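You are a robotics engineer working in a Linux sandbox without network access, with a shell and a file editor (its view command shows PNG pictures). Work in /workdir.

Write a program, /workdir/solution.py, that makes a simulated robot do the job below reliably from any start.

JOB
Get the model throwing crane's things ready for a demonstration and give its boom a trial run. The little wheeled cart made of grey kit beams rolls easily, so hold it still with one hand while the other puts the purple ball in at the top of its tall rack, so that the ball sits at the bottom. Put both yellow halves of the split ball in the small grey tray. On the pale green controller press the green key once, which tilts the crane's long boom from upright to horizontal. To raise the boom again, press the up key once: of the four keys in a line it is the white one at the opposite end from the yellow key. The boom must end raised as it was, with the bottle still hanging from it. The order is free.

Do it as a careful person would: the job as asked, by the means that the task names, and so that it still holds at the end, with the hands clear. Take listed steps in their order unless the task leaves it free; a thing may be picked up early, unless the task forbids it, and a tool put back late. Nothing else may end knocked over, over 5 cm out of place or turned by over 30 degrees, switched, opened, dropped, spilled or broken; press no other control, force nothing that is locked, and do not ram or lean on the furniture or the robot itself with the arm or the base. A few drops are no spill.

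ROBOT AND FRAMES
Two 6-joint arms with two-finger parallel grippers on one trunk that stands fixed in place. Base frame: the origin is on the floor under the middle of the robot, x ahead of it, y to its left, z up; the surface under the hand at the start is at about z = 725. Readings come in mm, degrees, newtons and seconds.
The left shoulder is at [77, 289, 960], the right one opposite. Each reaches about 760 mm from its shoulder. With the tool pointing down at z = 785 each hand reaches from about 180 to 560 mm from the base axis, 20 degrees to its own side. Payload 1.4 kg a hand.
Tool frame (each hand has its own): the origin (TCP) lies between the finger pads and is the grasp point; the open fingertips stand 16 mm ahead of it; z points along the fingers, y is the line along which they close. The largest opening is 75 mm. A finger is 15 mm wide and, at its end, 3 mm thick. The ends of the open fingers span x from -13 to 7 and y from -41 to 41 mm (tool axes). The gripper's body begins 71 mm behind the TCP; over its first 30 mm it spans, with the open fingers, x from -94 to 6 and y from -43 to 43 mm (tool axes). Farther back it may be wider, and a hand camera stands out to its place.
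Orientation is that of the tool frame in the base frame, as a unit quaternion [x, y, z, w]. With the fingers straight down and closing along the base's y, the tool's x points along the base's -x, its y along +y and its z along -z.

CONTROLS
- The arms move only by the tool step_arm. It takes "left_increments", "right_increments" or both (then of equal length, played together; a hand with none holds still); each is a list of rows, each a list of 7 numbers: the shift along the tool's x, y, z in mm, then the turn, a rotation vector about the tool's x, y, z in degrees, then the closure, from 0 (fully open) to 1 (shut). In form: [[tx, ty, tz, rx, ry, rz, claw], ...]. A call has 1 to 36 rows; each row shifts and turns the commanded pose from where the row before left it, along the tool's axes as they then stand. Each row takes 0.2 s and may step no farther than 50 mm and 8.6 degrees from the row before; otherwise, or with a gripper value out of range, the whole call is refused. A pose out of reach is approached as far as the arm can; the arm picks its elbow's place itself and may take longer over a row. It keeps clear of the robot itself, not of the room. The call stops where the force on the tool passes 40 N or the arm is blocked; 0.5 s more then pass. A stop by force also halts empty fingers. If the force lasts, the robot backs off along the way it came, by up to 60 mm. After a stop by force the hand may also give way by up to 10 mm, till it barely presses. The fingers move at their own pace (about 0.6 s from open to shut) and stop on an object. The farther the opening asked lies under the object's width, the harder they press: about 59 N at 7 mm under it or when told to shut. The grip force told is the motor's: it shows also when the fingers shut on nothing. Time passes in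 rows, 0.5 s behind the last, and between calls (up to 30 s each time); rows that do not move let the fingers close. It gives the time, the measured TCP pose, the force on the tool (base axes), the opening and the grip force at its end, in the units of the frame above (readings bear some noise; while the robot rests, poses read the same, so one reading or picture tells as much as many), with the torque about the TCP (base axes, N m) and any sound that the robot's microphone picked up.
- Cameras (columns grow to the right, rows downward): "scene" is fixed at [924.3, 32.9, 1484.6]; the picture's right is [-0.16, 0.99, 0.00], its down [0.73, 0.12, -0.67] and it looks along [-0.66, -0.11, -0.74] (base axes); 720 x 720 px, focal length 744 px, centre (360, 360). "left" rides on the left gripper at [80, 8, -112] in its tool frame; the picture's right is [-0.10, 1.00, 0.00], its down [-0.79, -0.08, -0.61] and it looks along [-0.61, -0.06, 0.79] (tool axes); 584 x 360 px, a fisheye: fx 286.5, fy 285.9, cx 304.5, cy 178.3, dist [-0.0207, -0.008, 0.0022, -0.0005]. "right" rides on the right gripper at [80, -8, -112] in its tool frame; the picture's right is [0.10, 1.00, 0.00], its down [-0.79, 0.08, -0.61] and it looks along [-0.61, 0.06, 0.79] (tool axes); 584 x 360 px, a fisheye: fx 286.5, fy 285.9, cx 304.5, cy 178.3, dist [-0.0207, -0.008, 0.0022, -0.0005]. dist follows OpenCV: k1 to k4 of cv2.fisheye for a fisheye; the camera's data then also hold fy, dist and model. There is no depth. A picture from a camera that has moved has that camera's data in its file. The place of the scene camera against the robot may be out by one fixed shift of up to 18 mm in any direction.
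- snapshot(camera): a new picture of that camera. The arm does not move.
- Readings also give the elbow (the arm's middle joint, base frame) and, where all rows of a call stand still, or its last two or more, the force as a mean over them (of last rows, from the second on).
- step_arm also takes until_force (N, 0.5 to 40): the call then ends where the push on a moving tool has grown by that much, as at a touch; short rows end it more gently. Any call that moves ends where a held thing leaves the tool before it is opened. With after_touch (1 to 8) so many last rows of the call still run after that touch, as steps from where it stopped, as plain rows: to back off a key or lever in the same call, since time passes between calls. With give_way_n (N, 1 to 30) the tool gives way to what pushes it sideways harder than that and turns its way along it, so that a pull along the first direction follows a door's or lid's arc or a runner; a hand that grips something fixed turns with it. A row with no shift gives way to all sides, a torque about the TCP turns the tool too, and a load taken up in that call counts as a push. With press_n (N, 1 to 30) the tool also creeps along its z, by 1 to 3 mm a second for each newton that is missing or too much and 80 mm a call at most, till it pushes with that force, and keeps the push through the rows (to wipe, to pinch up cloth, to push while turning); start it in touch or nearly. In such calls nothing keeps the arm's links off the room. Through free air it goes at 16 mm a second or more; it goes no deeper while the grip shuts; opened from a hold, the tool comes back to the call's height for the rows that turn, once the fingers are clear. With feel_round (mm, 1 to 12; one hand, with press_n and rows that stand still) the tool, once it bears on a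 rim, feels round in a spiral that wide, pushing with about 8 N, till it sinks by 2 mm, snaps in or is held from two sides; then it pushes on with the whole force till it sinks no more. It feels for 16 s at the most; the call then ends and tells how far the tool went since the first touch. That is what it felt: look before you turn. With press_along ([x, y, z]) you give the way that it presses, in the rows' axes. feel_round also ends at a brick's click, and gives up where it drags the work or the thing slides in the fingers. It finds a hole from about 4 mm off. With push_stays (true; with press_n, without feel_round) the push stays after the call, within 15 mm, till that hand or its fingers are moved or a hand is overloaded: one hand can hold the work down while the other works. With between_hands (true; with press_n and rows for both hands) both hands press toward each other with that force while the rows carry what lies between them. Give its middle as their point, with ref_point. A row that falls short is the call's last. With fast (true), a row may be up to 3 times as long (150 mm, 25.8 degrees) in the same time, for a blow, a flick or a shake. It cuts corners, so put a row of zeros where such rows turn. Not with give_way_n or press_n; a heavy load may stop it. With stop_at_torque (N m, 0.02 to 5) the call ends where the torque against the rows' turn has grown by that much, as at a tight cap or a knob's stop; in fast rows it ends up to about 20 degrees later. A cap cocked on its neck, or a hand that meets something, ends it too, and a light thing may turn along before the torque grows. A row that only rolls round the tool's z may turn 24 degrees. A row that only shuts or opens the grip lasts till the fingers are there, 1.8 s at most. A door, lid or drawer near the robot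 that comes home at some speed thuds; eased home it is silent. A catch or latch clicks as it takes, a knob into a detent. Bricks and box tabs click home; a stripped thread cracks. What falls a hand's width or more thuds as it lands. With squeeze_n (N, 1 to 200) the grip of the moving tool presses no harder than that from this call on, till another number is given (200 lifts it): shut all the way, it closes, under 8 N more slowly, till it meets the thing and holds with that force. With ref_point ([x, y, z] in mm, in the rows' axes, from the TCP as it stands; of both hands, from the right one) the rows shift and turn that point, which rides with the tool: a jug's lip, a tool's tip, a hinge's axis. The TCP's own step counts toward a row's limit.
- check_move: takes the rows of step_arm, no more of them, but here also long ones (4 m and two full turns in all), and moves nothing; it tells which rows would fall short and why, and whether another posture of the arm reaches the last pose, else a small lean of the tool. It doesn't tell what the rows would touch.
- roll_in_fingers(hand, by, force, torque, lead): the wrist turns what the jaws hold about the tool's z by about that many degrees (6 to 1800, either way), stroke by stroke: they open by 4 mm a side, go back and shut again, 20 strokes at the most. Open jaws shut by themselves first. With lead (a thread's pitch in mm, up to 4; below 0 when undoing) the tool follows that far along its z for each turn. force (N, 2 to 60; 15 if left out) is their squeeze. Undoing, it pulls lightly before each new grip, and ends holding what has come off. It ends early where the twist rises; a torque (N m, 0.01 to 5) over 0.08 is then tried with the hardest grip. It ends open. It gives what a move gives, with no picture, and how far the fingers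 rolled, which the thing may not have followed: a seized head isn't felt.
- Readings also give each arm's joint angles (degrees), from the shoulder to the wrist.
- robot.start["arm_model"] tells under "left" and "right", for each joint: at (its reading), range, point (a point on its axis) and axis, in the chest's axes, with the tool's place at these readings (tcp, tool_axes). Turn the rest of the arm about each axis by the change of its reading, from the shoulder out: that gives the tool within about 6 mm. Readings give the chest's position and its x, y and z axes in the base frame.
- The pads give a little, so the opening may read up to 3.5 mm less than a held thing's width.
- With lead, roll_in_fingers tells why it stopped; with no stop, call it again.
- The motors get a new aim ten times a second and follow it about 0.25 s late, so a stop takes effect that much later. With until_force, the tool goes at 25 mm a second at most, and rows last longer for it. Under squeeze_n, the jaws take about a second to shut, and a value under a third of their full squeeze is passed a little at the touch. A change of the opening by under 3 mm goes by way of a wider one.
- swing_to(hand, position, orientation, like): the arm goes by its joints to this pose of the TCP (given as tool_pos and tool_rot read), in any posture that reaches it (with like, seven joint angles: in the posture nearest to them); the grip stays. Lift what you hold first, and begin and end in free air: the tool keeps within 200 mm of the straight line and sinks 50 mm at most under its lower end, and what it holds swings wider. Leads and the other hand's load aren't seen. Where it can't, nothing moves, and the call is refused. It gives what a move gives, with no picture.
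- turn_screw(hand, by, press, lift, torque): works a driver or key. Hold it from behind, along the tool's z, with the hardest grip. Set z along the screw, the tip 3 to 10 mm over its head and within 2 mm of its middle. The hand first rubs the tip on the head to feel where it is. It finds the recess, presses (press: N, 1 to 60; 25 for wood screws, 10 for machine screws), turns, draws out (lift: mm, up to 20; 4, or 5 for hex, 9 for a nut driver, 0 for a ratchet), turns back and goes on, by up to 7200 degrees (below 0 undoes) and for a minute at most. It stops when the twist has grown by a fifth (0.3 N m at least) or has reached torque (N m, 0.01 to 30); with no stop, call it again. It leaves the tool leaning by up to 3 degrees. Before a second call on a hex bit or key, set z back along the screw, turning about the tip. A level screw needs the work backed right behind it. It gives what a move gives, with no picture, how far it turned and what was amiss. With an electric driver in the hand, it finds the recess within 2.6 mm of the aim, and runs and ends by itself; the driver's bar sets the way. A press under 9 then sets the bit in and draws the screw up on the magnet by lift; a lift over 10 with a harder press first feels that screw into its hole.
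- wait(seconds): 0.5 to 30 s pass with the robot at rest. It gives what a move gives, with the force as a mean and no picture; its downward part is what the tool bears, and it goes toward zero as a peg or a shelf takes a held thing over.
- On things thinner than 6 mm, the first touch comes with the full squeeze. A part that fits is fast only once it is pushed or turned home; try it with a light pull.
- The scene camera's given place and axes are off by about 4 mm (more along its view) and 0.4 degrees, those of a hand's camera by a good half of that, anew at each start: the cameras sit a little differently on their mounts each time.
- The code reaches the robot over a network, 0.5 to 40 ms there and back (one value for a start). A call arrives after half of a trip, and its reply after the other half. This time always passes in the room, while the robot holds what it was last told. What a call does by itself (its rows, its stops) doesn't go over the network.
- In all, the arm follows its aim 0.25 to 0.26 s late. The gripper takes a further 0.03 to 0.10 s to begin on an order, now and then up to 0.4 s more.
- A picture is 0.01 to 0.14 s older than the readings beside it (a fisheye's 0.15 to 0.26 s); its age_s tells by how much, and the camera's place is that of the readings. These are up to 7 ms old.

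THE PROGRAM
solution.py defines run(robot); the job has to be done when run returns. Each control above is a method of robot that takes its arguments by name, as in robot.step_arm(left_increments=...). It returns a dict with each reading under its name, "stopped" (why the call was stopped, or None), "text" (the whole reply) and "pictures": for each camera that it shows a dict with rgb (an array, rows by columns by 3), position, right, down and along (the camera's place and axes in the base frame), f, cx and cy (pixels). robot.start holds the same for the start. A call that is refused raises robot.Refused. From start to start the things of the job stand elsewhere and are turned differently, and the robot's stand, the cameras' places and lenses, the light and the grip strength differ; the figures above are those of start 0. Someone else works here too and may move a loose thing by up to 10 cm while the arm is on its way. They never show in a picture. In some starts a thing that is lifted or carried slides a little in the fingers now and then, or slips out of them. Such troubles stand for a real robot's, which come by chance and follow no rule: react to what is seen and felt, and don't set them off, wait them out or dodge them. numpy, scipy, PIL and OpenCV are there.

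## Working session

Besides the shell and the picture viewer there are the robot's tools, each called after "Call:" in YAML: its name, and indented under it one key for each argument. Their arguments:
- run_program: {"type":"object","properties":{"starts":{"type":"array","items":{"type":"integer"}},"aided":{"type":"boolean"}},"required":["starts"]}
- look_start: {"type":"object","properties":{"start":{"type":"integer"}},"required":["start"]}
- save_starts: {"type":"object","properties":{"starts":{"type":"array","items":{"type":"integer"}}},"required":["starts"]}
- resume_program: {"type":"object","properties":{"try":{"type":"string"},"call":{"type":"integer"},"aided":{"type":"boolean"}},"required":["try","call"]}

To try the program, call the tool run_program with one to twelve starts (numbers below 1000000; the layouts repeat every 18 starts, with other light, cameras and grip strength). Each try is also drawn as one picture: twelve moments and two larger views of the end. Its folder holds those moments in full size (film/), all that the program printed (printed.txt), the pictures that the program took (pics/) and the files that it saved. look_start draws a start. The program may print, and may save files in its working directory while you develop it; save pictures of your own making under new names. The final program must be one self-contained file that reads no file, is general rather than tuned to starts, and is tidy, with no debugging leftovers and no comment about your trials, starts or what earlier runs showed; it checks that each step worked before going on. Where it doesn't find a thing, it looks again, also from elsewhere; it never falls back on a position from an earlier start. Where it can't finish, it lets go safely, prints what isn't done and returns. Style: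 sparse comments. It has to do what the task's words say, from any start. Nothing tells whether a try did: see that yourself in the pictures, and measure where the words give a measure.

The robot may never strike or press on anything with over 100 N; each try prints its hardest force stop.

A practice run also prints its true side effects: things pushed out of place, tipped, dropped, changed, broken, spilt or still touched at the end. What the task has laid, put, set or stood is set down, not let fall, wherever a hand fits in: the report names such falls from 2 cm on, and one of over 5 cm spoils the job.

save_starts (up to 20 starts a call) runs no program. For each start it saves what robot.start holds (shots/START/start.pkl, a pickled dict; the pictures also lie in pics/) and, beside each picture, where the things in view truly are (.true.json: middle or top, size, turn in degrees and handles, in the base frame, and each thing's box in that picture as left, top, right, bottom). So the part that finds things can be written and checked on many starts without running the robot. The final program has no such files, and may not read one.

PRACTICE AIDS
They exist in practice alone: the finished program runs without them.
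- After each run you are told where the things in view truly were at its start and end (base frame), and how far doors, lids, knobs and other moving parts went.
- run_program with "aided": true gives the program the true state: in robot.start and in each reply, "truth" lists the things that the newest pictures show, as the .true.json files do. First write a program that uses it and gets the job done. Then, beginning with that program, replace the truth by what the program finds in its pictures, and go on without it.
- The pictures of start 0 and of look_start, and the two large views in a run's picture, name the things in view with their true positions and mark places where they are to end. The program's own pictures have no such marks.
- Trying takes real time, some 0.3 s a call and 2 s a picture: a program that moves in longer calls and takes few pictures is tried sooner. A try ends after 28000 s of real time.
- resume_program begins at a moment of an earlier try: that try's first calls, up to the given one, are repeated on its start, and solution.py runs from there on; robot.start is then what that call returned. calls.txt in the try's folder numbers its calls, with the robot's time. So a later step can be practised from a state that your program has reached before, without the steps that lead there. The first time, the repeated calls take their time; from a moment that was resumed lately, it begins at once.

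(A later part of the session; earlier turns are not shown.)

```bash
cd /workdir/dev; cat src/a_geom.py src/b_vision.py
```

```text
"""Loads the ball cart, clears the split ball into the tray and gives the crane's boom a trial run.

Lengths are in mm and angles in degrees. The scene camera gives the rough layout; every grasp and
key press is then aimed with the hand's own camera, since the arm's readings are a few degrees off.
"""
import copy
import itertools
from functools import partial

import cv2
import numpy as np
from scipy import ndimage
from scipy.optimize import least_squares
from scipy.spatial.transform import Rotation

TABLE = 725.0
RADIUS = 26.0
UP = np.array([0.0, 0.0, 1.0])


class Trouble(Exception):
    """A step did not work."""


# ---------------------------------------------------------------- geometry

def unit(v):
    v = np.asarray(v, float)
    return v / np.linalg.norm(v, axis=-1, keepdims=True)


def turn(rotvec):
    return Rotation.from_rotvec(rotvec, degrees=True).as_matrix()


def rotvec(matrix):
    return Rotation.from_matrix(matrix).as_rotvec(degrees=True)


def bearing(v):
    return float(np.degrees(np.arctan2(v[1], v[0])))


def wrap(angle, period=360.0):
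    return (angle + period / 2) % period - period / 2


def eased(count):
    """Shares of a way that start and end slowly."""
    return (1 - np.cos(np.pi * (np.arange(1, count + 1) / count) ** 0.85)) / 2


def aim(heading, tilt, roll):
    """Tool axes: fingers down, tilted towards the heading, then rolled about themselves."""
    return turn([0, 0, heading]) @ turn([0, -tilt, 0]) @ np.diag([-1.0, 1, -1]) @ turn([0, 0, roll])


class Pose:
    def __init__(self, p, R=None):
        self.p = np.array(p, float)
        self.R = np.eye(3) if R is None else np.array(R, float)

    @classmethod
    def flat(cls, x, y, yaw):
        return cls([x, y, TABLE], turn([0, 0, yaw]))

    @property
    def yaw(self):
        return bearing(self.R[:, 0])

    def __call__(self, points):
        return np.asarray(points, float) @ self.R.T + self.p

    def __matmul__(self, other):
        return Pose(self(other.p), self.R @ other.R)

    def inverse(self):
        return Pose(-self.p @ self.R, self.R.T)

    def shifted(self, by):
        return Pose(self.p + by, self.R)


class Box:
    """An obstacle: a box in a frame, grown by a margin."""

    def __init__(self, frame, low, high, margin=0.0):
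        low, high = np.array(low, float), np.array(high, float)
        self.pose = frame @ Pose((low + high) / 2)
        self.half = (high - low) / 2
        self.margin = margin

    @classmethod
    def rod(cls, a, b, radius):
        along = np.asarray(b, float) - a
        frame = Pose(a, Rotation.align_vectors([along + 1e-9], [UP])[0].as_matrix())
        return cls(frame, (0, 0, 0), (0, 0, np.linalg.norm(along)), radius)

    def distance(self, points):
        d = np.abs((points - self.pose.p) @ self.pose.R) - self.half
        outside = np.maximum(d, 0)
        inside = np.minimum(np.maximum(np.maximum(d[..., 0], d[..., 1]), d[..., 2]), 0)
        return np.sqrt(np.einsum("...i,...i->...", outside, outside)) + inside - self.margin


# ---------------------------------------------------------------- seeing

X, Y, Z = np.eye(3)
BENCH_COLOUR = (62, 60, 56)
SPOTS = np.array(list(itertools.product((330, 480, 630), (-300, -150, 0, 150, 300))))
SIGNS = np.array(list(itertools.product((-1, 1), repeat=3)))


class View:
    """A picture and its camera."""

    def __init__(self, picture):
        self.rgb = picture["rgb"]
        axes = np.array([picture["right"], picture["down"], picture["along"]]).T
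        self.pose = Pose(picture["position"], Rotation.from_matrix(axes).as_matrix())
        self.focal = np.array([picture["f"], picture.get("fy", picture["f"])])
        self.centre = np.array([picture["cx"], picture["cy"]]) - 0.5
        self.dist = picture.get("dist")
        self.free = np.ones(self.rgb.shape[:2], np.uint8)
        self.layers = {}
        self.slack = (40, 40, 8, 0.05, 0.05, 15) if self.dist is None else (40, 40, 20, 3, 3, 15)
        if self.dist is not None:
            rows, columns = np.indices(self.free.shape)
            self.free[np.hypot(columns - self.centre[0], rows - self.centre[1]) > 1.03 * self.focal[0]] = 0

    def _stretch(self, angle):
        return np.polyval([*self.dist[::-1], 1], angle ** 2)

    def project(self, points):
        v = (np.asarray(points, float) - self.pose.p) @ self.pose.R
        if self.dist is None:
            return self.centre + self.focal * v[..., :2] / np.maximum(v[..., 2:], 1)
        off = np.linalg.norm(v[..., :2], axis=-1, keepdims=True) + 1e-9
        angle = np.minimum(np.arctan2(off, v[..., 2:]), 1.7)
        return self.centre + self.focal * v[..., :2] / off * angle * self._stretch(angle)

    def rays(self, pixels):
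        v = (np.asarray(pixels, float) - self.centre) / self.focal
        off = np.linalg.norm(v, axis=-1, keepdims=True) + 1e-9
        angle = np.arctan(off) if self.dist is None else off / self._stretch(off / self._stretch(off / self._stretch(off)))
        return np.concatenate([v / off * np.sin(angle), np.cos(angle)], -1) @ self.pose.R.T

    def at_height(self, pixels, z):
        rays = self.rays(pixels)
        return self.pose.p + rays * (z - self.pose.p[2]) / rays[..., 2:]

    def sample(self, image, points):
        return lookup(image, self.project(points))

    def layer(self, sigma):
        """The picture's contrast at one scale, with its slopes down and to the right."""
        if sigma not in self.layers:
            seen = contrast(self.rgb, self.free, sigma)
            self.layers[sigma] = (seen, *np.gradient(seen, axis=(0, 1)))
        return self.layers[sigma]

    def without(self, mask):
        view = copy.copy(self)
        view.free, view.layers = self.free * ~ndimage.binary_dilation(mask, iterations=3), {}
        return view

    def hide_ball(self, centre, radius):
        self.hide(centre + radius * unit([v for v in itertools.product((-1, 0, 1), repeat=3) if any(v)]))

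    def hide(self, corners):
        """Marks what lies behind a convex body as not to be used."""
        share = np.linspace(0, 0.5, 3)[:, None, None, None]
        points = (corners[:, None] * share + corners[None] * (1 - share)).reshape(-1, 3)
        cv2.fillConvexPoly(self.free, cv2.convexHull(self.project(points).round().astype(np.int32)), 0)


def lookup(image, pixels):
    flat = np.asarray(pixels, np.float32).reshape(-1, 2)
    padded = np.zeros((-(-len(flat) // 256) * 256, 2), np.float32)
    padded[:len(flat)] = flat
    values = cv2.remap(image, padded.reshape(-1, 256, 2), None, cv2.INTER_LINEAR)
    return values.reshape(-1, *image.shape[2:])[:len(flat)].reshape(pixels.shape[:-1] + image.shape[2:])


def blur(image, sigma):
    return cv2.GaussianBlur(image, (0, 0), sigma).reshape(image.shape)


def contrast(rgb, free, sigma):
    """Local contrast at one scale, which light and colour cast hardly change."""
    weight = free.astype(np.float32)[..., None]
    logs = np.log(rgb.astype(np.float32) + 25) * weight
    band = blur(logs, sigma) / (blur(weight, sigma) + 1e-4) - blur(logs, 2.5 * sigma) / (blur(weight, 2.5 * sigma) + 1e-4)
    power = blur((band ** 2).mean(2, keepdims=True) * weight, 4 * sigma) / (blur(weight, 4 * sigma) + 1e-4)
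    return band / np.sqrt(power + 0.03 ** 2) * weight


class Part:
    """A rounded rectangle with a thickness; paint may colour its two flat faces."""

    def __init__(self, colour, centre, size, corner, along=X, face=Z, paint=None):
        self.colour, self.half, self.corner, self.paint = np.array(colour, float), np.array(size) / 2, corner, paint
        self.pose = Pose(centre, np.array([along, np.cross(face, along), face]).T)

    def meet(self, eye, rays):
        """Distances, normals and colours where rays from the eye enter the part."""
        o, d = (eye - self.pose.p) @ self.pose.R, rays @ self.pose.R + 1e-9
        middle, reach = -o / d, self.half / np.abs(d)
        near, far = middle - reach, middle + reach
        core, flat = self.half[:2] - self.corner + 1e-3, d[:, :2]
        square = (flat ** 2).sum(1)
        ends = []
        for t, sign in ((near[:, :2].max(1), -1), (far[:, :2].min(1), 1)):
            at = o[:2] + flat * t[:, None]
            rel = o[:2] - np.sign(at) * core
            b = (rel * flat).sum(1)
            root = np.sqrt(np.maximum(0, b ** 2 - square * ((rel ** 2).sum(1) - self.corner ** 2)))
            ends.append(np.where((np.abs(at) > core).all(1), (sign * root - b) / square, t))
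        t = np.maximum(ends[0], near[:, 2])
        hit = np.flatnonzero((t > 0) & (t < np.minimum(ends[1], far[:, 2]) - 1e-3))
        t, d, on_face = t[hit], d[hit], (near[:, 2] > ends[0])[hit]
        at = o + d * t[:, None]
        side = np.c_[at[:, :2] - np.clip(at[:, :2], -core, core), np.full(len(t), 1e-6)]
        normal = unit(np.where(on_face[:, None], -np.sign(d[:, 2:]) * Z, side))
        colour = np.tile(self.colour, (len(t), 1))
        if self.paint and on_face.any():
            colour[on_face] = self.paint(self, at[on_face], d[on_face])
        return hit, t, normal @ self.pose.R.T, colour


def holes(part, at, direction):
    end = part.half[0] - part.corner
    offset = np.c_[wrap(at[:, 0] + end, end / round(end / 4.9) * 2), at[:, 1]]
    through = offset + direction[:, :2] * 2 * part.half[2] / np.abs(direction[:, 2:])
    inside = np.linalg.norm(offset, axis=1, keepdims=True) < 2.7
    clear = np.linalg.norm(through, axis=1, keepdims=True) < 2.5
    return np.where(inside, np.where(clear, BENCH_COLOUR, part.colour * 0.48), part.colour)


def beam(colour, a, b, face):
    along = np.subtract(b, a)
    face = unit(face - unit(along) * (face @ unit(along)))
    return Part(colour, np.add(a, b) / 2, (np.linalg.norm(along) + 9.4, 9.4, 7.8), 4.7, unit(along), face, holes)


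class Model:
    """The look of a thing, in a frame that stands on the bench; a match of sure or more is the thing."""

    def __init__(self, name, parts, sure, grain=1.3, period=360):
        self.name, self.parts, self.sure, self.grain, self.period = name, parts, sure, grain, period
        self.corners = np.vstack([part.pose(SIGNS * part.half) for part in parts])
        self.middle = self.corners.mean(0)

    def render(self, pose, eye, rays):
        """Colours along the rays, which rays meet the thing, and the point of it that each shows or passes."""
        shape = rays.shape[:2]
        eye, rays = pose.inverse()(eye), rays.reshape(-1, 3) @ pose.R
        depth, image = np.full(len(rays), np.inf), np.tile(np.float32(BENCH_COLOUR), (len(rays), 1))
        for part in self.parts:
            towards = part.pose.p - eye
            cone = np.sqrt(max(0, 1 - (part.half @ part.half) / (towards @ towards)))
            near = np.flatnonzero(rays @ unit(towards) > cone - (cone == 0))
            hit, t, normal, colour = part.meet(eye, rays[near])
            front = t < depth[near[hit]]
            index = near[hit[front]]
            depth[index] = t[front]
            image[index] = colour[front] * (0.72 + 0.28 * normal[front, 2:])
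        mask = np.isfinite(depth).reshape(shape)
        gap, nearest = ndimage.distance_transform_edt(~mask, return_indices=True)
        depth = np.where(mask.any(), depth.reshape(shape)[tuple(nearest)], 1.0)
        return image.reshape(*shape, 3), gap if mask.any() else gap + 1e3, eye + rays.reshape(*shape, 3) * depth[..., None]

    def expect(self, view, pose, sigma):
        """Points of the thing that the view should show, with their contrast."""
        step = 2 if sigma > 1.9 else 1
        box, pad = view.project(pose(self.corners)), 5 * sigma
        low = np.maximum(box.min(0) - pad, 0).astype(int)
        high = np.minimum(box.max(0) + pad, view.free.shape[::-1]).astype(int)
        if (high - low).min() < 12:
            return np.zeros((0, 3)), np.zeros((0, 3))
        pixels = np.stack(np.meshgrid(np.arange(low[0], high[0], step), np.arange(low[1], high[1], step)), -1)
        image, gap, points = self.render(pose, view.pose.p, view.rays(pixels))
        free = view.free[pixels[..., 1], pixels[..., 0]]
        wanted = contrast(image, free, sigma / step)
        use = (gap <= 1.5 * sigma / step + 1) & (free > 0)
        thin = max(1, int(use.sum()) // 9000)
        return points[use][::thin], wanted[use][::thin]

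    def fit(self, view, guess, sigmas, slack=(20, 20, 20, 4, 4, 4), start=None):
        """Refines a pose, coarse to fine; slack is how far it may be off. Returns it with its match, 0 to 1."""
        pose, match, slack = start or guess, 0.0, np.array(slack, float)
        for sigma in sigmas:
            points, wanted = self.expect(view, pose, sigma)
            if len(points) < 200:
                return pose, 0.0
            seen, slope_y, slope_x = view.layer(sigma)
            for _ in range(7):
                pivot, room = pose(self.middle), pose(points)
                pixels = view.project(room)
                moves = [room + 0.1 * a for a in (X, Y, Z)] + [room + np.cross(np.radians(0.1) * a, room - pivot) for a in (X, Y, Z)]
                flow = np.stack([view.project(m) - pixels for m in moves], -1) * 10
                J = lookup(slope_x, pixels)[..., None] * flow[:, None, 0] + lookup(slope_y, pixels)[..., None] * flow[:, None, 1]
                found = lookup(seen, pixels)
                match = float((found * wanted).sum() / np.sqrt((found ** 2).sum() * (wanted ** 2).sum() + 1e-9))
                error = wanted * max(match, 0.6) - found
                weight = 40 / len(points) / (1 + (error ** 2).mean(1, keepdims=True))
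                JW = (J * weight[..., None]).reshape(-1, 6).T
                drift = np.r_[pivot - guess(self.middle), rotvec(pose.R @ guess.R.T)]
                step = 1.5 * np.linalg.solve(JW @ J.reshape(-1, 6) + np.diag(0.2 / slack ** 2),
                                             JW @ error.ravel() - 0.2 * drift / slack ** 2)
                spin = turn(step[3:])
                pose = Pose(pivot + step[:3] + spin @ (pose.p - pivot), spin @ pose.R)
        return pose, match

    def track(self, view, guess, reach=48):
        """Finds the thing near where it is expected in a hand camera's picture."""
        points, wanted = self.expect(view, guess, 2.5)
        if len(points) < 200:
            return guess, 0.0
        stamp = np.zeros((*view.free.shape, 3), np.float32)
        u, v = np.clip(view.project(guess(points)).round().astype(int), 0, np.array(view.free.shape[::-1]) - 1).T
        stamp[v, u] = wanted
        seen = np.pad(view.layer(2.5)[0], ((reach, reach), (reach, reach), (0, 0)))
        scores = cv2.matchTemplate(seen, stamp, cv2.TM_CCORR)
        middle = np.array([u.mean(), v.mean()])
        fits = []
        for row, column in peaks(scores, 3, 9):
            swing = Rotation.align_vectors([view.rays(middle + [column - reach, row - reach])], [view.rays(middle)])[0]
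            start = Pose(view.pose.p + swing.apply(guess.p - view.pose.p), swing.as_matrix() @ guess.R)
            fits.append(self.fit(view, guess, (4, 2.5), start=start))
        return self.fit(view, guess, (2, 1.3, 1.3), start=max(fits, key=lambda f: f[1])[0])

    def search(self, view, spot):
        """Finds the thing, turned any way, on the stretch of bench around a spot."""
        cell, side, turns = 2.5, 56, np.arange(0, self.period, 8 * self.grain)
        level = self.corners[self.corners[:, 2] < 85].mean(0)
        span = np.arange(-side - 46, side + 47) * cell
        grid = np.stack(np.meshgrid(span + spot[0], span + spot[1], [TABLE + level[2]]), -1)[:, :, 0]
        seen = contrast(view.sample(view.rgb, grid), view.sample(view.free, grid), self.grain)
        power, spot = (seen ** 2).sum(2), grid.mean((0, 1))
        rays = unit(spot + grid[:2 * side + 1, :2 * side + 1] - grid[side, side] - view.pose.p)
        scores = []
        for yaw in turns:
            pose = Pose(spot - turn([0, 0, yaw]) @ level, turn([0, 0, yaw]))
            image, gap, points = self.render(pose, view.pose.p, rays)
            use = ((gap < 3) & (points[..., 2] < 85)).astype(np.float32)
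            stamp = contrast(image, np.ones_like(use), self.grain) * use[..., None]
            energy = cv2.matchTemplate(power, use, cv2.TM_CCORR) + 0.3 * use.sum()
            scores.append(cv2.matchTemplate(seen, stamp, cv2.TM_CCORR) / np.sqrt(energy * (stamp ** 2).sum() + 1e-3))
        fits = []
        for k, row, column in peaks(np.array(scores), 4, (3, 9, 9)):
            R = turn([0, 0, turns[k]])
            guess = Pose(grid[row + side, column + side] - R @ level, R)
            fits.append(self.fit(view, guess, (4, 4, 2.5, 2) if self.grain > 1 else (2, 1.3), view.slack))
        return self.stand(view, max(fits, key=lambda f: f[1] * self.shown(view, f[0]))[0])

    def locate(self, view, last=None, spots=SPOTS):
        """The thing's place, or None if it isn't seen. Where it last stood, a part of it is enough."""
        fits = [self.stand(view, last)] if last else []
        for spot in sorted(spots, key=lambda spot: np.linalg.norm(spot - (last.p[:2] if last else SPOTS.mean(0)))):
            if any(match > self.sure + 0.04 for _, match in fits):
                break
            fits.append(self.search(view, spot))
        for place, match in sorted(fits, key=lambda fit: -fit[1]):
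            stayed = last and np.linalg.norm(place.p - last.p) < 40 and abs(wrap(place.yaw - last.yaw, self.period)) < 10
            if match > self.sure * (0.7 if stayed else 1):
                return place
        return None

    def shown(self, view, pose):
        return view.sample(view.free, pose(self.corners)).mean() ** 0.5

    def stand(self, view, guess):
        """Refines the place of the thing standing on the bench; returns it with its match."""
        pose, match = self.fit(view, guess, (2, 1.3, 1.0), view.slack)
        upright = Rotation.align_vectors([UP], [pose.R[:, 2]])[0].as_matrix()
        eye, R = view.pose.p, turn([0, 0, bearing(upright @ pose.R[:, 0])])
        ray = upright @ (pose(self.middle) - eye)
        middle = eye + ray * (TABLE + self.middle[2] - eye[2]) / ray[2]
        return Pose(middle - R @ self.middle, R), match * self.shown(view, pose)


def peaks(scores, count, apart):
    found = np.argwhere(scores == ndimage.maximum_filter(scores, apart))
    return found[np.argsort(-scores[tuple(found.T)])[:count]]
```

```bash
cd /workdir/dev; cat src/b_wround.py src/b_zmodels.py
```

```text
PURPLE, GOLD = (112, 148, 70), (14, 33, 140)


class Round:
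    """The ball (opens 0) or a half of the split one that opens up (1) or down (-1)."""

    def __init__(self, centre, opens, support):
        self.centre, self.opens, self.support = centre, opens, support
        self.name, self.colour = ("half", GOLD) if opens else ("ball", PURPLE)
        self.in_tool = np.array([2.0, 0, 16] if opens < 0 else [-6.0, 0, 1])

    @property
    def middle(self):
        return self.centre - 0.35 * RADIUS * self.opens * UP


def coloured(view, colour):
    """The pixels of a colour, given as lowest hue, highest hue and least saturation."""
    hue, saturation, value = cv2.split(cv2.cvtColor(blur(view.rgb, 0.7), cv2.COLOR_RGB2HSV))
    chroma = saturation.astype(np.float32) * value * ((hue >= colour[0]) & (hue <= colour[1]))
    least = np.maximum(255 * 14, 0.25 * cv2.dilate(chroma, np.ones((41, 41))))
    sure = ((saturation > colour[2]) & (chroma > least)).astype(np.uint8)
    edge = chroma > 0.45 * cv2.dilate(chroma, np.ones((5, 5)))
    mask = cv2.erode(sure, np.ones((3, 3))) | (cv2.dilate(sure, np.ones((3, 3))) & edge)
    return ndimage.binary_fill_holes(mask) & (view.free > 0)


def view_for(model, view):
    """The view without what the model does not know of: the halves in the tray."""
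    return view.without(coloured(view, GOLD)) if model is TRAY else view


def fit_round(view, outline, start, opens, spread):
    """Fits a ball (opens is zero) or a half that opens that way to an outline; returns its centre and support."""
    rays, eye = view.rays(outline), view.pose.p
    pixel = np.linalg.norm(start - eye) / view.focal[0]

    def miss(x):
        towards, axis = x[:3] - eye, turn([x[3], x[4], 0]) @ opens
        nearest = rays * (rays @ towards)[:, None] - towards
        on_rim = np.linalg.norm(rays * (towards @ axis / (rays @ axis + 1e-9))[:, None] - towards, axis=1)
        gap = np.linalg.norm(nearest, axis=1)
        return (gap - RADIUS * np.where(nearest @ axis > 0, gap / on_rim, 1)) / pixel + 0.5

    x = first = np.r_[start, 0, 0]
    for scale in (4, 1.5, 0.8):
        def cost(x):
            return np.r_[np.sqrt(40 / len(rays)) * scale * np.arctan(miss(x) / scale), (x - first) / spread]
        x = least_squares(cost, x, x_scale=[1, 1, 1, 3, 3], max_nfev=15).x
    girth = 5.6 * RADIUS * view.focal[0] / np.linalg.norm(x[:3] - eye)
    return x[:3], (np.abs(miss(x)) < 1.3).sum() / girth


def outlines(view, mask):
    contours = cv2.findContours(mask.astype(np.uint8), cv2.RETR_EXTERNAL, cv2.CHAIN_APPROX_NONE)[0]
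    points = np.vstack([np.zeros((0, 2), int)] + [c[:, 0] for c in contours if len(c) > 20])
    inner = cv2.erode(view.free, np.ones((5, 5)), borderValue=0)
    return points[inner[points[:, 1], points[:, 0]] > 0]


def find_rounds(view, colour, ways, expected=()):
    """The balls or half balls of a colour on the bench, best first."""
    mask = coloured(view, colour)
    depth, points, found = ndimage.distance_transform_edt(mask), outlines(view, mask), []
    starts = [(centre, opens) for centre in expected for opens in ways]
    for (row, column), opens in itertools.product(peaks(depth, 12, 15), ways):
        start = view.at_height([column, row], TABLE + RADIUS * (0.3 if opens < 0 else 1))
        size = RADIUS * view.focal[0] / np.linalg.norm(start - view.pose.p)
        if view.rays([column, row])[2] < -0.2 and depth[row, column] > 0.3 * size:
            starts.append((np.r_[start[:2], TABLE + RADIUS * (opens >= 0)], opens))
    for start, opens in starts:
        size = RADIUS * view.focal[0] / np.linalg.norm(start - view.pose.p)
        near = points[np.linalg.norm(points - view.project(start + 0.3 * RADIUS * (opens < 0) * UP), axis=1) < 1.8 * size]
        if len(near) > 1.5 * size:
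            centre, support = fit_round(view, near, start, opens * UP, (60, 60, 1 if view.dist is None else 8, 3.5, 3.5))
            found.append((support - 0.1 * (opens < 0) - 0.1 * (abs(centre[2] - start[2]) / 15) ** 2, centre, opens))
    kept = []
    for support, centre, opens in sorted(found, key=lambda f: -f[0]):
        ray = unit(centre - 0.35 * RADIUS * opens * UP - view.pose.p)
        apart = all(np.linalg.norm(np.cross(ray, other.middle - view.pose.p)) > 0.8 * RADIUS for other in kept)
        if support > 0.35 and apart and np.abs(centre[:2] - [520, 0]).max() < 520:
            kept.append(Round(centre, opens, support))
    return kept

GREY, BLUE, BLACK, IVORY, PALE = (158, 168, 158), (74, 90, 96), (42, 41, 41), (225, 217, 195), (200, 205, 175)
WHITE, GREEN, YELLOW, TEAL, STEEL = (225, 225, 220), (70, 180, 95), (225, 185, 45), (65, 135, 120), (100, 100, 98)


def hub(colour, radius):
    def paint(part, at, direction):
        return np.where(np.linalg.norm(at[:, :2], axis=1, keepdims=True) < radius, colour, part.colour)
    return paint


def wheel(x, y, diameter, width, colour, radius):
    return Part(BLACK, (x, y, diameter / 2), (diameter, diameter, width), diameter / 2, Y, X, hub(colour, radius))


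def well(part, at, direction):
    """The inside of the tray, as seen through its top."""
    core = part.half[:2] - part.corner
    rim = np.linalg.norm(np.maximum(np.abs(at[:, :2]) - core, 0), axis=1, keepdims=True) > part.corner - 2.6
    floor = at[:, :2] + direction[:, :2] * 30 / np.abs(direction[:, 2:])
    wall = np.linalg.norm(np.maximum(np.abs(floor) - core + 3, 0), axis=1, keepdims=True) > part.corner - 3
    return part.colour * np.where(rim, 1, np.where(wall, 0.57, 0.65))


CART_BEAMS = [
    (GREY, (33, 39, 156.5), (-45, 39, 156.5), Y), (GREY, (33, 40, 109), (-45.5, 40, 109), Y),
    (IVORY, (15, 31, 170), (15, 31, 52), Y), (IVORY, (-15.5, 30.5, 170), (-15.5, 31.5, 52), Y),
    (BLACK, (-47.5, 32, 155.5), (-50.5, -26, 155.5), X), (BLUE, (-47.5, 33, 108.5), (-50.5, -25, 108.5), X),
    (BLACK, (37, 32, 155.5), (40, -26, 155.5), X), (BLUE, (37, 33, 108.5), (40, -25, 108.5), X),
    (GREY, (-54.5, -35, 158), (-54.5, -27, 12.5), X), (GREY, (44, -35, 158.5), (38.5, -28, 13), X),
    (GREY, (-49, -34.5, 156.5), (30, -34.5, 156.5), Z), (GREY, (-49.5, -33.5, 109), (29.5, -33.5, 109), Z),
    (GREY, (-51, 41.5, 57), (-51, -21.5, 39), X), (GREY, (39, 41.5, 57), (39, -21.5, 39), X),
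    (GREY, (-51.5, 71.5, 28), (-51.5, -20, 28), X), (GREY, (39, 71.5, 28), (39, -20, 28), X),
    (BLUE, (-51.5, -35.5, 12), (-51, -60, 10), X), (BLUE, (39, -35, 11.5), (39, -60.5, 9.5), X),
    (BLACK, (-33, -2, 125), (-33, 1, 50), X), (BLACK, (35.5, -2.5, 164.5), (32.5, 0.5, 49.5), X),
    (BLUE, (43, -23, 208), (43, -22, 149), X), (GREY, (43, -4, 194), (46, -3, 108), X),
    (BLACK, (32, -29, 54), (-34, -29, 54), Z)]
CART = Model("cart", [beam(*b) for b in CART_BEAMS] + [
    Part(PALE, (-7, 62, 45), (72, 44, 50), 5), Part(WHITE, (-6.5, 64.4, 71), (11, 11, 4), 1.5),
    Part(BLACK, (-6.5, 0, 43), (84, 60, 4), 1), Part((255, 255, 255), (1, -42.5, 23.5), (9, 9, 4), 4.5, X, Y),
    wheel(-73, 44, 56, 20, BLUE, 19), wheel(60, 44, 56, 20, BLUE, 19),
    wheel(-59, -62.5, 22, 7, IVORY, 6), wheel(47, -62.5, 22, 7, IVORY, 6)], 0.33)

UP_KEY, GREEN_KEY = np.array([-39.6, -11, 47.3]), np.array([-13.5, -11, 47.3])
DISPLAY = np.array([18.5, 21.2, 44.0])
SQUARE, ARROW = np.array([(-1, -1), (1, -1), (1, 1), (-1, 1)]), np.array([(-4, -3), (4, -3), (0, 4)])
STAR = [(r * np.sin(a), r * np.cos(a)) for r, a in zip([4.4, 1.8] * 5, np.radians(range(0, 360, 36)))]
KEYS = [(UP_KEY[:2], WHITE, ARROW), (GREEN_KEY[:2], GREEN, SQUARE * [4.2, 1.1]), ((12.6, -11), WHITE, -ARROW),
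        ((38.7, -11), YELLOW, STAR), ((-40, 20.2), WHITE, SQUARE * [4, 0.5])]


def lettering(word, width, height):
    """A word's ink, 0 to 1, filling so many pixels."""
    image = np.zeros((120, 500), np.uint8)
    cv2.putText(image, word, (20, 100), cv2.FONT_HERSHEY_SIMPLEX, 3, 255, 12)
    x, y, w, h = cv2.boundingRect(image)
    return cv2.resize(image[y:y + h, x:x + w], (width, height), interpolation=cv2.INTER_AREA) / np.float32(255)


def draw_panel():
    """The controller's top, four pixels to the millimetre."""
    image = np.full((400, 480, 3), PALE, np.float32)
    shapes = [(TEAL, DISPLAY[:2], SQUARE * [29.1, 13.5]), ((160, 170, 148), DISPLAY[:2], SQUARE * [25.9, 10.3])]
    for centre, colour, sign in KEYS:
        shapes += [(colour, centre, SQUARE * 6.5), (BLACK, centre, sign)]
    for colour, centre, outline in shapes:
        cv2.fillPoly(image, [np.int32(np.add(outline, centre) * [4, -4] + [240, 200])], colour)
    for word, left, right in (("UP", 56, 108), ("LEVEL", 130, 242), ("ARM", 256, 328), ("THROW", 340, 444)):
        image[294:319, left:right] *= 1 - 0.5 * lettering(word, right - left, 25)[..., None]
    return image


def panel(part, at, direction):
    return lookup(PANEL, part.pose(at)[:, :2] * [4, -4] + [240, 200])


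PANEL, SOCKET = draw_panel(), (66, 66, 66)
CONTROLLER = Model("controller", [
    Part(PALE, (0.2, 0.2, 23.5), (108, 77.8, 38.6), 1.3), Part(PALE, (0.2, 0.2, 42), (105.8, 75.6, 4), 3, paint=panel),
    Part((144, 148, 126), (34.7, -38.7, 32.3), (23, 0.4, 10), 0.1), Part(SOCKET, (-43, -38.7, 14.7), (11.8, 0.4, 13), 0.1),
    *(Part(SOCKET, (-53.7, y, 12.9), (3, 10, 12.8), 0.1) for y in (-19.3, 0.5, 20.3)),
    *(Part((95, 116, 124), (x, y, 5.9), (38.2, 9, 7.8), 4.5) for x in (-29.5, 29.5) for y in (-40.1, 40.3)),
    *(Part(colour, (*centre, 45.3), (12.1, 12.1, 4), 1.2, paint=panel) for centre, colour, _ in KEYS)], 0.49)
TRAY = Model("tray", [Part(STEEL, (0, 0, 34.2), (140, 85, 1.6), 12, paint=well),
                      Part(BENCH_COLOUR, (0, 0, 17), (138, 83, 33), 11)], 0.5, 0.8, 180)
WORDS = {word: blur(-np.pad(lettering(word, width, 22), 2), 1.3) for word, width in (("UP", 40), ("LEVEL", 84))}


def read_display(view, controller):
    """The word on the controller's display, or None."""
    spots = controller(DISPLAY + np.stack(np.meshgrid(np.arange(-26, 26, 0.5), np.arange(9, -9, -0.5), [0]), -1)[:, :, 0])
    text = blur(view.sample(view.rgb, spots).astype(np.float32).mean(2), 0.8)
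    scores = {word: cv2.matchTemplate(text[:, :stamp.shape[1] + 16], stamp, cv2.TM_CCOEFF_NORMED).max()
              for word, stamp in WORDS.items()}
    word = max(scores, key=scores.get)
    return word if scores[word] > 0.6 else None
```

```bash
cd /workdir/dev; cat src/c_arm.py
```

```text
# ---------------------------------------------------------------- arms

JOINTS = [0, 1, 3, 4, 5, 6]
SOFTNESS = np.array([1, 1, 1, 2, 0, 0])
FINGERTIP = np.array([0.0, 0.0, 16.0])
# Spheres (x, y, z, radius) in the tool frame; a finger's y counts from its pad.
FINGER = np.array([(-3, 1, 11, 5), (3, 1, 11, 5), (2, 2, -2, 5), (-13, 2, 0, 5), (1, 4, -16, 7), (-24, 4, -14, 7),
                   (-2, 8, -36, 10), (-38, 7, -31, 9), (-54, 10, -48, 11), (-6, 13, -62, 14), (-38, 13, -62, 14),
                   (-66, 13, -64, 13), (-85, 12, -69, 12)], float)
FINGER_CORNERS = np.array([(8, -1, 17), (8, 4, 17), (-9, -1, 17), (-9, 4, 17), (8, -1, -70), (8, 27, -57), (8, 27, -70),
                           (-94, -1, -62), (-94, 25, -62)], float)
PALM = np.array([(x, y, -85, 18) for x in (-10, -43, -76) for y in (-34, 0, 34)]
                + [(-43, 0, z, 32) for z in (-115, -145, -175)]
                + [(x, 0, -123, 11) for x in (5, 30, 55)] + [(84, 0, -123, 22)], float)
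# Edges of the open left gripper that its camera sees; the right one is its mirror image.
GRIPPER_EDGES = [
    [(7, 39.3, 12.2), (7, 44.8, -14), (7, 59.2, -48.5), (7, 60, -69.1), (7, 31.7, -69.4)],
    [(7, -40.2, 12), (7, -44.3, -11.9), (7, -62.2, -55.1), (7, -62, -62.2), (7, -41.9, -62.2)],
    [(-7.9, 37.5, 13.2), (-38.8, 37.5, -34.5)], [(-5.4, -37.5, 14.5), (-48.1, -37.5, -45.6)],
    [(7, 25.2, -63.9), (7, 1.9, -65), (7, 2.5, -76.6)],
    [(7, -22.7, -77.8), (7, 23.7, -77.9)], [(7, -22.2, -81), (7, 24, -81)]]


def find_mount(view, tool, side):
    """Where the camera truly sits in the tool frame, from the open gripper's edges in its picture."""
    ends = np.array([pair for line in GRIPPER_EDGES for pair in zip(line, line[1:])]) * [1, 1 if side == "left" else -1, 1]
    points = tool(np.linspace(ends[:, 0], ends[:, 1], 14))
    across = unit(view.project(points[2:]) - view.project(points[:-2]))[..., ::-1] * [1, -1]
    grey, shift = np.log(view.rgb.astype(np.float32).mean(2) + 10), np.zeros(3)
    for sigma, step, count in ((1.6, 0.7, 12), (1.0, 0.2, 5)):
        slopes = np.dstack(np.gradient(blur(grey, sigma))[::-1])

        def fit(shifts):
            found = view.sample(slopes, points[1:-1] - shifts[:, None, None])
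            return np.tanh(np.abs((found * across).sum(-1)) / 0.03).mean((1, 2))

        shifts = shift + step * np.array(list(itertools.product(range(-count, count + 1), repeat=3)))
        scores = np.concatenate([fit(part) for part in np.array_split(shifts, 25)]) - 5e-4 * (shifts ** 2).sum(1)
        shift = shifts[np.argmax(scores)]
    return tool.inverse() @ view.pose.shifted(shift)


class Kinematics:
    """One arm's chain, for whole batches of postures."""

    def __init__(self, start, side):
        model = start["arm_model"][side]
        chest = Pose(start["chest position"], np.array(start["chest axes"]).T)
        self.rest = np.array(model["at"])[JOINTS]
        self.limits = np.array(model["range"])[JOINTS]
        self.points = chest(np.array(model["point"])[JOINTS])
        self.axes = unit(np.array(model["axis"])[JOINTS] @ chest.R.T)
        self.tool = chest @ Pose(model["tcp"], Rotation.from_matrix(np.array(model["tool_axes"]).T).as_matrix())
        _, shoulder, elbow, wrist, motor, _ = self.points
        centre = self.tool([-43, 0, -167])
        self.links = [(1, np.linspace(shoulder, elbow, 4)[1:], 42), (2, np.linspace(elbow, wrist, 7)[1:], 40),
                      (3, np.linspace(wrist, centre, 3)[1:2], 38),
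                      (3, centre + np.outer([36, 64], unit(motor - centre)), 36)]

    def chain(self, q):
        R, t, frames = np.tile(np.eye(3), (len(q), 1, 1)), np.zeros((len(q), 3)), []
        for i in range(6):
            step = turn(np.outer(q[:, i] - self.rest[i], self.axes[i]))
            t = t + np.einsum("nij,nj->ni", R, self.points[i] - step @ self.points[i])
            R = R @ step
            frames.append((R, t))
        return frames, R @ self.tool.p + t, R @ self.tool.R

    def solve(self, p, R, seed):
        """Postures for tool poses, and how far (degrees) each is from a joint's end; -1 if out of reach."""
        q = np.array(np.broadcast_to(seed, (len(p), 6)), float)
        for _ in range(25):
            frames, at, axes = self.chain(q)
            error = np.hstack([p - at, 200 * np.radians(rotvec(R @ axes.transpose(0, 2, 1)))])
            spins = np.stack([F @ a for (F, _), a in zip(frames, self.axes)], 1)
            pivots = np.stack([F @ c + t for (F, t), c in zip(frames, self.points)], 1)
            J = np.concatenate([np.cross(spins, at[:, None] - pivots), 200 * spins], 2)
            step = np.degrees(np.linalg.solve(J @ J.transpose(0, 2, 1) + 25 * np.eye(6), J @ error[..., None]))[..., 0]
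            q = np.clip(q + step / np.maximum(1, np.abs(step).max(1, keepdims=True) / 20), *self.limits.T)
        return q, np.where(np.linalg.norm(error, axis=1) < 1, self.slack(q), -1)

    def slack(self, q):
        room = np.minimum(q - self.limits[:, 0], self.limits[:, 1] - q)
        return (room - [0, 0, 0, 0, 8, 0]).min(-1)

    def spheres(self, q, opening, load=None):
        frames, p, R = self.chain(q)
        hand = [PALM] + [(FINGER + [0, opening / 2, 0, 0]) * [1, side, 1, 1] for side in (-1, 1)]
        hand = np.vstack(hand if load is None else hand + [np.r_[load.in_tool, RADIUS]])
        centres, radii = [hand[:, :3] @ R.transpose(0, 2, 1) + p[:, None]], [hand[:, 3]]
        for link, points, radius in self.links:
            F, t = frames[link]
            centres.append(points @ F.transpose(0, 2, 1) + t[:, None])
            radii.append(np.full(len(points), radius))
        return np.concatenate(centres, 1), np.concatenate(radii)


class Plan:
    """A stand-off pose with its posture, and the goal that is approached from there."""

    def __init__(self, cost, above, goal, posture):
        self.cost, self.above, self.goal, self.posture = cost, above, goal, posture


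class Stroke:
    """A fingertip's way down along which the soft joints yield, so that pressing on neither slides nor bounces it."""

    def __init__(self, arm, pose):
        self.kin = arm.kin
        self.posture = arm.kin.solve(pose.p[None], pose.R[None], arm.joints)[0]
        _, p, R = arm.kin.chain(self.posture + np.vstack([np.zeros(6), 0.1 * np.eye(6)]))
        tips = p + R @ FINGERTIP
        J = (tips[1:] - tips[0]) / 0.1
        self.rates = -J[:, 2] * SOFTNESS / np.linalg.norm(J[:, 2] * SOFTNESS @ J)
        self.way = self.rates @ J

    def poses(self, start, lengths):
        _, p, R = self.kin.chain(self.posture + np.outer([0, *lengths], self.rates))
        origin = start @ Pose(p[0], R[0]).inverse()
        return [origin @ Pose(a, b) for a, b in zip(p[1:], R[1:])]


class Arm:
    def __init__(self, cell, side):
        self.cell, self.side = cell, side
        self.kin = Kinematics(cell.robot.start, side)
        self.command = self.pose
        self.mount = find_mount(View(cell.robot.start["pictures"][side]), self.pose, side)
        self.claw = 0.0
        self.load = self.picked = self.way_out = None
        self.misfit = np.zeros(3)

    def read(self, name):
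        return self.cell.readings[f"{self.side}_{name}"]

    @property
    def pose(self):
        return Pose(self.read("tool_pos"), Rotation.from_quat(self.read("tool_rot")).as_matrix())

    @property
    def joints(self):
        return np.array(self.read("joint angles"))[JOINTS]

    @property
    def opening(self):
        return self.read("gripper_width")

    def heading_to(self, point):
        return bearing(point - self.kin.points[0])

    def outline(self):
        """The arm as obstacles for the other one."""
        frames, p, R = self.kin.chain(self.joints[None])
        tool = Pose(p[0], R[0])
        elbow, wrist, motor = (frames[i][0][0] @ self.kin.points[i] + frames[i][1][0] for i in (2, 3, 4))
        y = self.opening / 2
        return [Box.rod(self.kin.points[0], elbow, 50), Box.rod(elbow, wrist, 50),
                Box.rod(wrist, tool([-43, 0, -110]), 45), Box.rod(motor, motor, 62),
                Box(tool, (-94, -y - 27, -100), (7, y + 27, -50), 5), Box(tool, (-65, -y - 15, -50), (7, y + 15, -15), 5),
                Box(tool, (-35, -y - 5, -15), (7, y + 5, 16), 5), Box.rod(tool([0, 0, -123]), tool([84, 0, -123]), 25)]

    def clearance(self, q, obstacles, opening=None):
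        centres, radii = self.kin.spheres(q, self.opening if opening is None else opening, self.load)
        return np.stack([(box.distance(centres) - radii).min(1) for box in obstacles], 1)

    def choose(self, options, obstacles, opening, touched=(), loaded=True):
        """The best of several (cost, stand-off, goal) by reach and room; only the goal may be close to what is touched."""
        poses = [pose for option in options for pose in option[1:]]
        p = np.array([pose.p for pose in poses])
        q, slack = self.kin.solve(p, np.array([pose.R for pose in poses]), self.kin.rest)
        centres, radii = self.kin.spheres(q, opening, self.load if loaded else None)
        # At the goal the aim is true at the fingertips, and less so the farther back a part lies.
        wanted = np.minimum(30, 2 + 0.15 * np.linalg.norm(centres - p[:, None], axis=2))
        wanted[::2] = 40
        lack = np.stack([np.maximum(0, 1 - (box.distance(centres) - radii) / wanted).max(1)
                         for box in [*touched, *obstacles]], 1)
        lack[1::2, :len(touched)] = 0
        cost = (8 * lack ** 2 + 30 * np.maximum(0, lack - 1)).sum(1)
        cost += 4 * np.maximum(0, 1 - slack / 18) ** 2 + 1e3 * (slack < 3) + (np.maximum(0, 68 - q[:, 2]) / 14) ** 3
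        cost = cost.reshape(-1, 2).max(1) + [option[0] for option in options]
        best = int(np.argmin(cost))
        self.why = (lack[2 * best:2 * best + 2], [*touched, *obstacles], q[2 * best:2 * best + 2])  # DEV
        return Plan(cost[best], *options[best][1:], q[2 * best])

    def route(self, goal, obstacles, wanted=50.0):
        """A short joint path to a posture that keeps its distance from the obstacles."""
        start = self.joints
        s = np.linspace(0, 1, 25)[:, None]
        straight = start + s * (goal - start)
        bends = np.hstack([np.sin(np.pi * s), np.sin(2 * np.pi * s)])
        ends = np.minimum(self.clearance(straight[[0, -1]], obstacles), wanted)
        fade = np.minimum(1, 5 * s)
        needed = np.minimum(ends[0] + (wanted - ends[0]) * fade, ends[1] + (wanted - ends[1]) * fade[::-1])

        def rate(shapes):
            paths = straight + bends @ shapes
            room = self.clearance(paths.reshape(-1, 6), obstacles).reshape(len(paths), len(s), -1)
            cost = (np.maximum(0, needed - room) ** 2).sum((1, 2)) * 0.2
            cost += (np.maximum(0, 5 - self.kin.slack(paths[:, 1:-1])) ** 2).sum(1) * 5
            cost += np.linalg.norm(np.diff(paths, axis=1) * [2, 2, 1.5, 1, 1, 0.5], axis=2).sum(1)
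            return cost, paths, (room - np.minimum(ends.min(0), 4)).min((1, 2)), (needed - room).max((1, 2))

        random = np.random.default_rng(0)
        best, spread = np.zeros((2, 6)), np.array([[14, 18, 18, 22, 22, 25], [7, 9, 9, 11, 11, 12.0]])
        _, paths, safe, short = rate(best[None])
        pick = 0
        for _ in range(0 if short[0] < 4 else 9):
            shapes = np.concatenate([best[None], best + spread * random.standard_normal((70, 2, 6))])
            cost, paths, safe, short = rate(shapes)
            pick = int(np.argmin(cost))
            best, spread = shapes[pick], spread * 0.72
        if safe[pick] < -6:
            raise Trouble("no clear way there")
        return paths[pick]

    def play(self, poses, stride=28.0, rest=0, **options):
        """Commands the tool through the poses, then lets it rest for some rows."""
        rows, at = [], self.command
        for pose in poses:
            shift, spin = pose.p - at.p, rotvec(at.R.T @ pose.R)
            n = int(max(1, np.ceil(np.linalg.norm(shift) / stride), np.ceil(np.linalg.norm(spin) / 7)))
            for _ in range(n):
                rows.append([*map(float, shift / n @ at.R), *map(float, spin / n), self.claw])
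                at = Pose(at.p + shift / n, at.R @ turn(spin / n))
        rows += [[0.0] * 6 + [self.claw]] * rest
        for i in range(0, len(rows), 36):
            stopped = self.cell.step(**{f"{self.side}_increments": rows[i:i + 36]}, **options)
            if stopped or "out of reach" in self.cell.readings["text"]:
                self.cell.wait(1)
                self.command = self.pose
                raise Trouble(f"the {self.side} arm stopped short: {stopped or 'out of reach'}")
        self.command = at
        for arm in self.cell.arms:
            if arm.load and not arm.holds():
                raise Trouble(f"the {arm.load.name} slipped")

    def glide(self, goal, stride=11.0):
        """Goes straight to a pose, easing in and out, since the arm swings past an abrupt stop."""
        start, spin = self.command, rotvec(self.command.R.T @ goal.R)
        n = int(max(np.linalg.norm(goal.p - start.p) / stride, np.linalg.norm(spin) / 4)) + 3
        self.play([Pose(start.p + s * (goal.p - start.p), start.R @ turn(s * spin)) for s in eased(n)], rest=1)

    def move(self, goal, within):
        """Goes to a pose and takes out the lag of the soft joints."""
        self.glide(goal.shifted(np.clip(self.command.p - self.pose.p, -8, 8)))
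        for _ in range(4):
            miss = goal.p - self.pose.p
            if np.linalg.norm(miss) < within or np.linalg.norm(self.command.p + miss - goal.p) > 22:
                break
            self.glide(self.command.shifted(miss))

    def travel(self, posture):
        self.back_out()
        if np.abs(posture - self.joints).max() < 3:
            return
        path = self.route(posture, self.cell.obstacles(self))
        _, p, R = self.kin.chain(path)
        pace = np.maximum(np.linalg.norm(np.diff(p, axis=0), axis=1) / 26,
                          np.linalg.norm(rotvec(R[:-1].transpose(0, 2, 1) @ R[1:]), axis=1) / 6.5)
        pace = np.r_[0, np.cumsum(pace + 1e-6)]
        n = int(np.ceil(pace[-1])) + 2
        marks = np.r_[0.4, np.arange(1, n - 1), n - 1.4, n - 1] / (n - 1) * pace[-1]
        _, p, R = self.kin.chain(np.stack([np.interp(marks, pace, joint) for joint in path.T], 1))
        self.play([Pose(a, b) for a, b in zip(p, R)], stride=40, rest=3)

    def arrive(self, plan, target):
        """Goes to the stand-off and makes sure that the target is still where the plan has it."""
        if plan.cost > 40:
            raise Trouble(f"the {self.side} hand cannot get at the {target.name}")
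        self.travel(plan.posture)
        for _ in range(3):
            offset = target.sight(self.look())
            # A large offset is the cameras' disagreement only if it comes again after a new survey.
            if np.linalg.norm(offset[:2]) > 28 and np.linalg.norm(offset - self.misfit) > 14:
                self.misfit = offset
                raise Trouble(f"the {target.name} is not where it was")
            if np.linalg.norm(plan.above.p + offset - self.pose.p) < 16:
                break
            self.move(plan.above.shifted(offset), within=6)

    def aim_anew(self, target):
        before = target.offset
        if np.linalg.norm(target.sight(self.look()) - before) > 16:
            raise Trouble(f"the {target.name} has shifted")

    def close_in(self, plan, target, stages, within=2.0):
        """Nears the goal in stages, each a share of the stand-off, and aims anew between them."""
        for i, stage in enumerate(stages):
            if i:
                self.aim_anew(target)
            self.way_out = plan.above.shifted(target.offset)
            self.move(plan.goal.shifted(target.offset + stage * (plan.above.p - plan.goal.p)), within)
        # The command is left where the hand is, lest the joints slip towards it when the fingers move.
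        self.play([self.pose], rest=1)
        self.cell.recentre(target.offset)

    def back_out(self):
        pose, self.way_out = self.way_out, None
        if pose is not None:
            self.glide(pose, stride=16)

    def park(self):
        sign = 1 if self.side == "left" else -1
        options = []
        for x, y, heading in itertools.product((200, 230, 260), (170, 200, 230), (-20, 0, 20)):
            pose = Pose([x, sign * y, 1015], aim(heading, 18, 0))
            options.append(((abs(x - 230) + abs(y - 230) + abs(heading)) / 200, pose, pose))
        self.travel(self.choose(options, self.cell.obstacles(self, but=["arm"]), 75).posture)

    def grip(self, opening, squeeze=None):
        self.claw = float(np.clip(1 - opening / 75, 0, 1))
        self.play([], rest=3, **({} if squeeze is None else {"squeeze_n": squeeze}))

    def holds(self):
        return self.opening > 40

    def let_go(self, opening):
        self.grip(opening)
        self.load = None

    def look(self):
        """A picture from the hand's camera, without the hand itself and what it holds."""
        view = View(self.cell.robot.snapshot(camera=self.side)["pictures"][self.side])
        view.pose = self.pose @ self.mount
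        for side in (-1, 1):
            view.hide(self.pose((FINGER_CORNERS + [0, self.opening / 2, 0]) * [1, side, 1]))
        view.hide(self.pose(list(itertools.product((5, -94), (-48, 48), (-68, -110)))))
        if self.load:
            view.hide_ball(self.pose(self.load.in_tool), RADIUS + 6)
        return view


class RoundTarget:
    """The ball or a half as a hand's camera sees it; offset is how far that is from where it was planned for."""

    def __init__(self, thing):
        self.thing, self.name, self.planned, self.offset = thing, thing.name, thing.centre, np.zeros(3)

    def sight(self, view):
        found = find_rounds(view, self.thing.colour, [self.thing.opens], [self.planned + self.offset])
        offsets = [seen.centre - self.planned for seen in found]
        if not offsets:
            raise Trouble(f"the hand does not see the {self.name}")
        self.offset = min(offsets, key=lambda offset: np.linalg.norm(offset - self.offset))
        print("     sight", self.name, self.offset)  # DEV
        return self.offset


class ModelTarget:
    """The same for a point on the cart, the tray or the controller."""

    def __init__(self, model, pose, point):
        self.model, self.name, self.point, self.offset = model, model.name, point, np.zeros(3)
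        self.planned = self.pose = pose

    def sight(self, view):
        view = view_for(self.model, view)
        pose, match = self.model.fit(view, self.pose, (4, 2.5, 2, 1.3, 1.3))
        point = self.pose(self.point)
        ray = unit(point - view.pose.p)
        for farther, spin in ((0, 0), (22, 0), (-22, 0), (0, 7), (0, -7)):
            if match < self.model.sure + 0.1:
                guess = Pose(point + farther * ray, turn(spin * ray)) @ self.pose.shifted(-point)
                pose, match = max((pose, match), self.model.track(view, guess), key=lambda fit: fit[1])
        if match < min(self.model.sure, 0.4) or abs(wrap(pose.yaw - self.planned.yaw)) > 14:
            raise Trouble(f"the hand does not see the {self.name} where it was")
        self.pose, self.offset = pose, pose(self.point) - self.planned(self.point)
        print("     sight", self.name, round(match, 2), self.offset, rotvec(pose.R @ self.planned.R.T))  # DEV
        return self.offset
```

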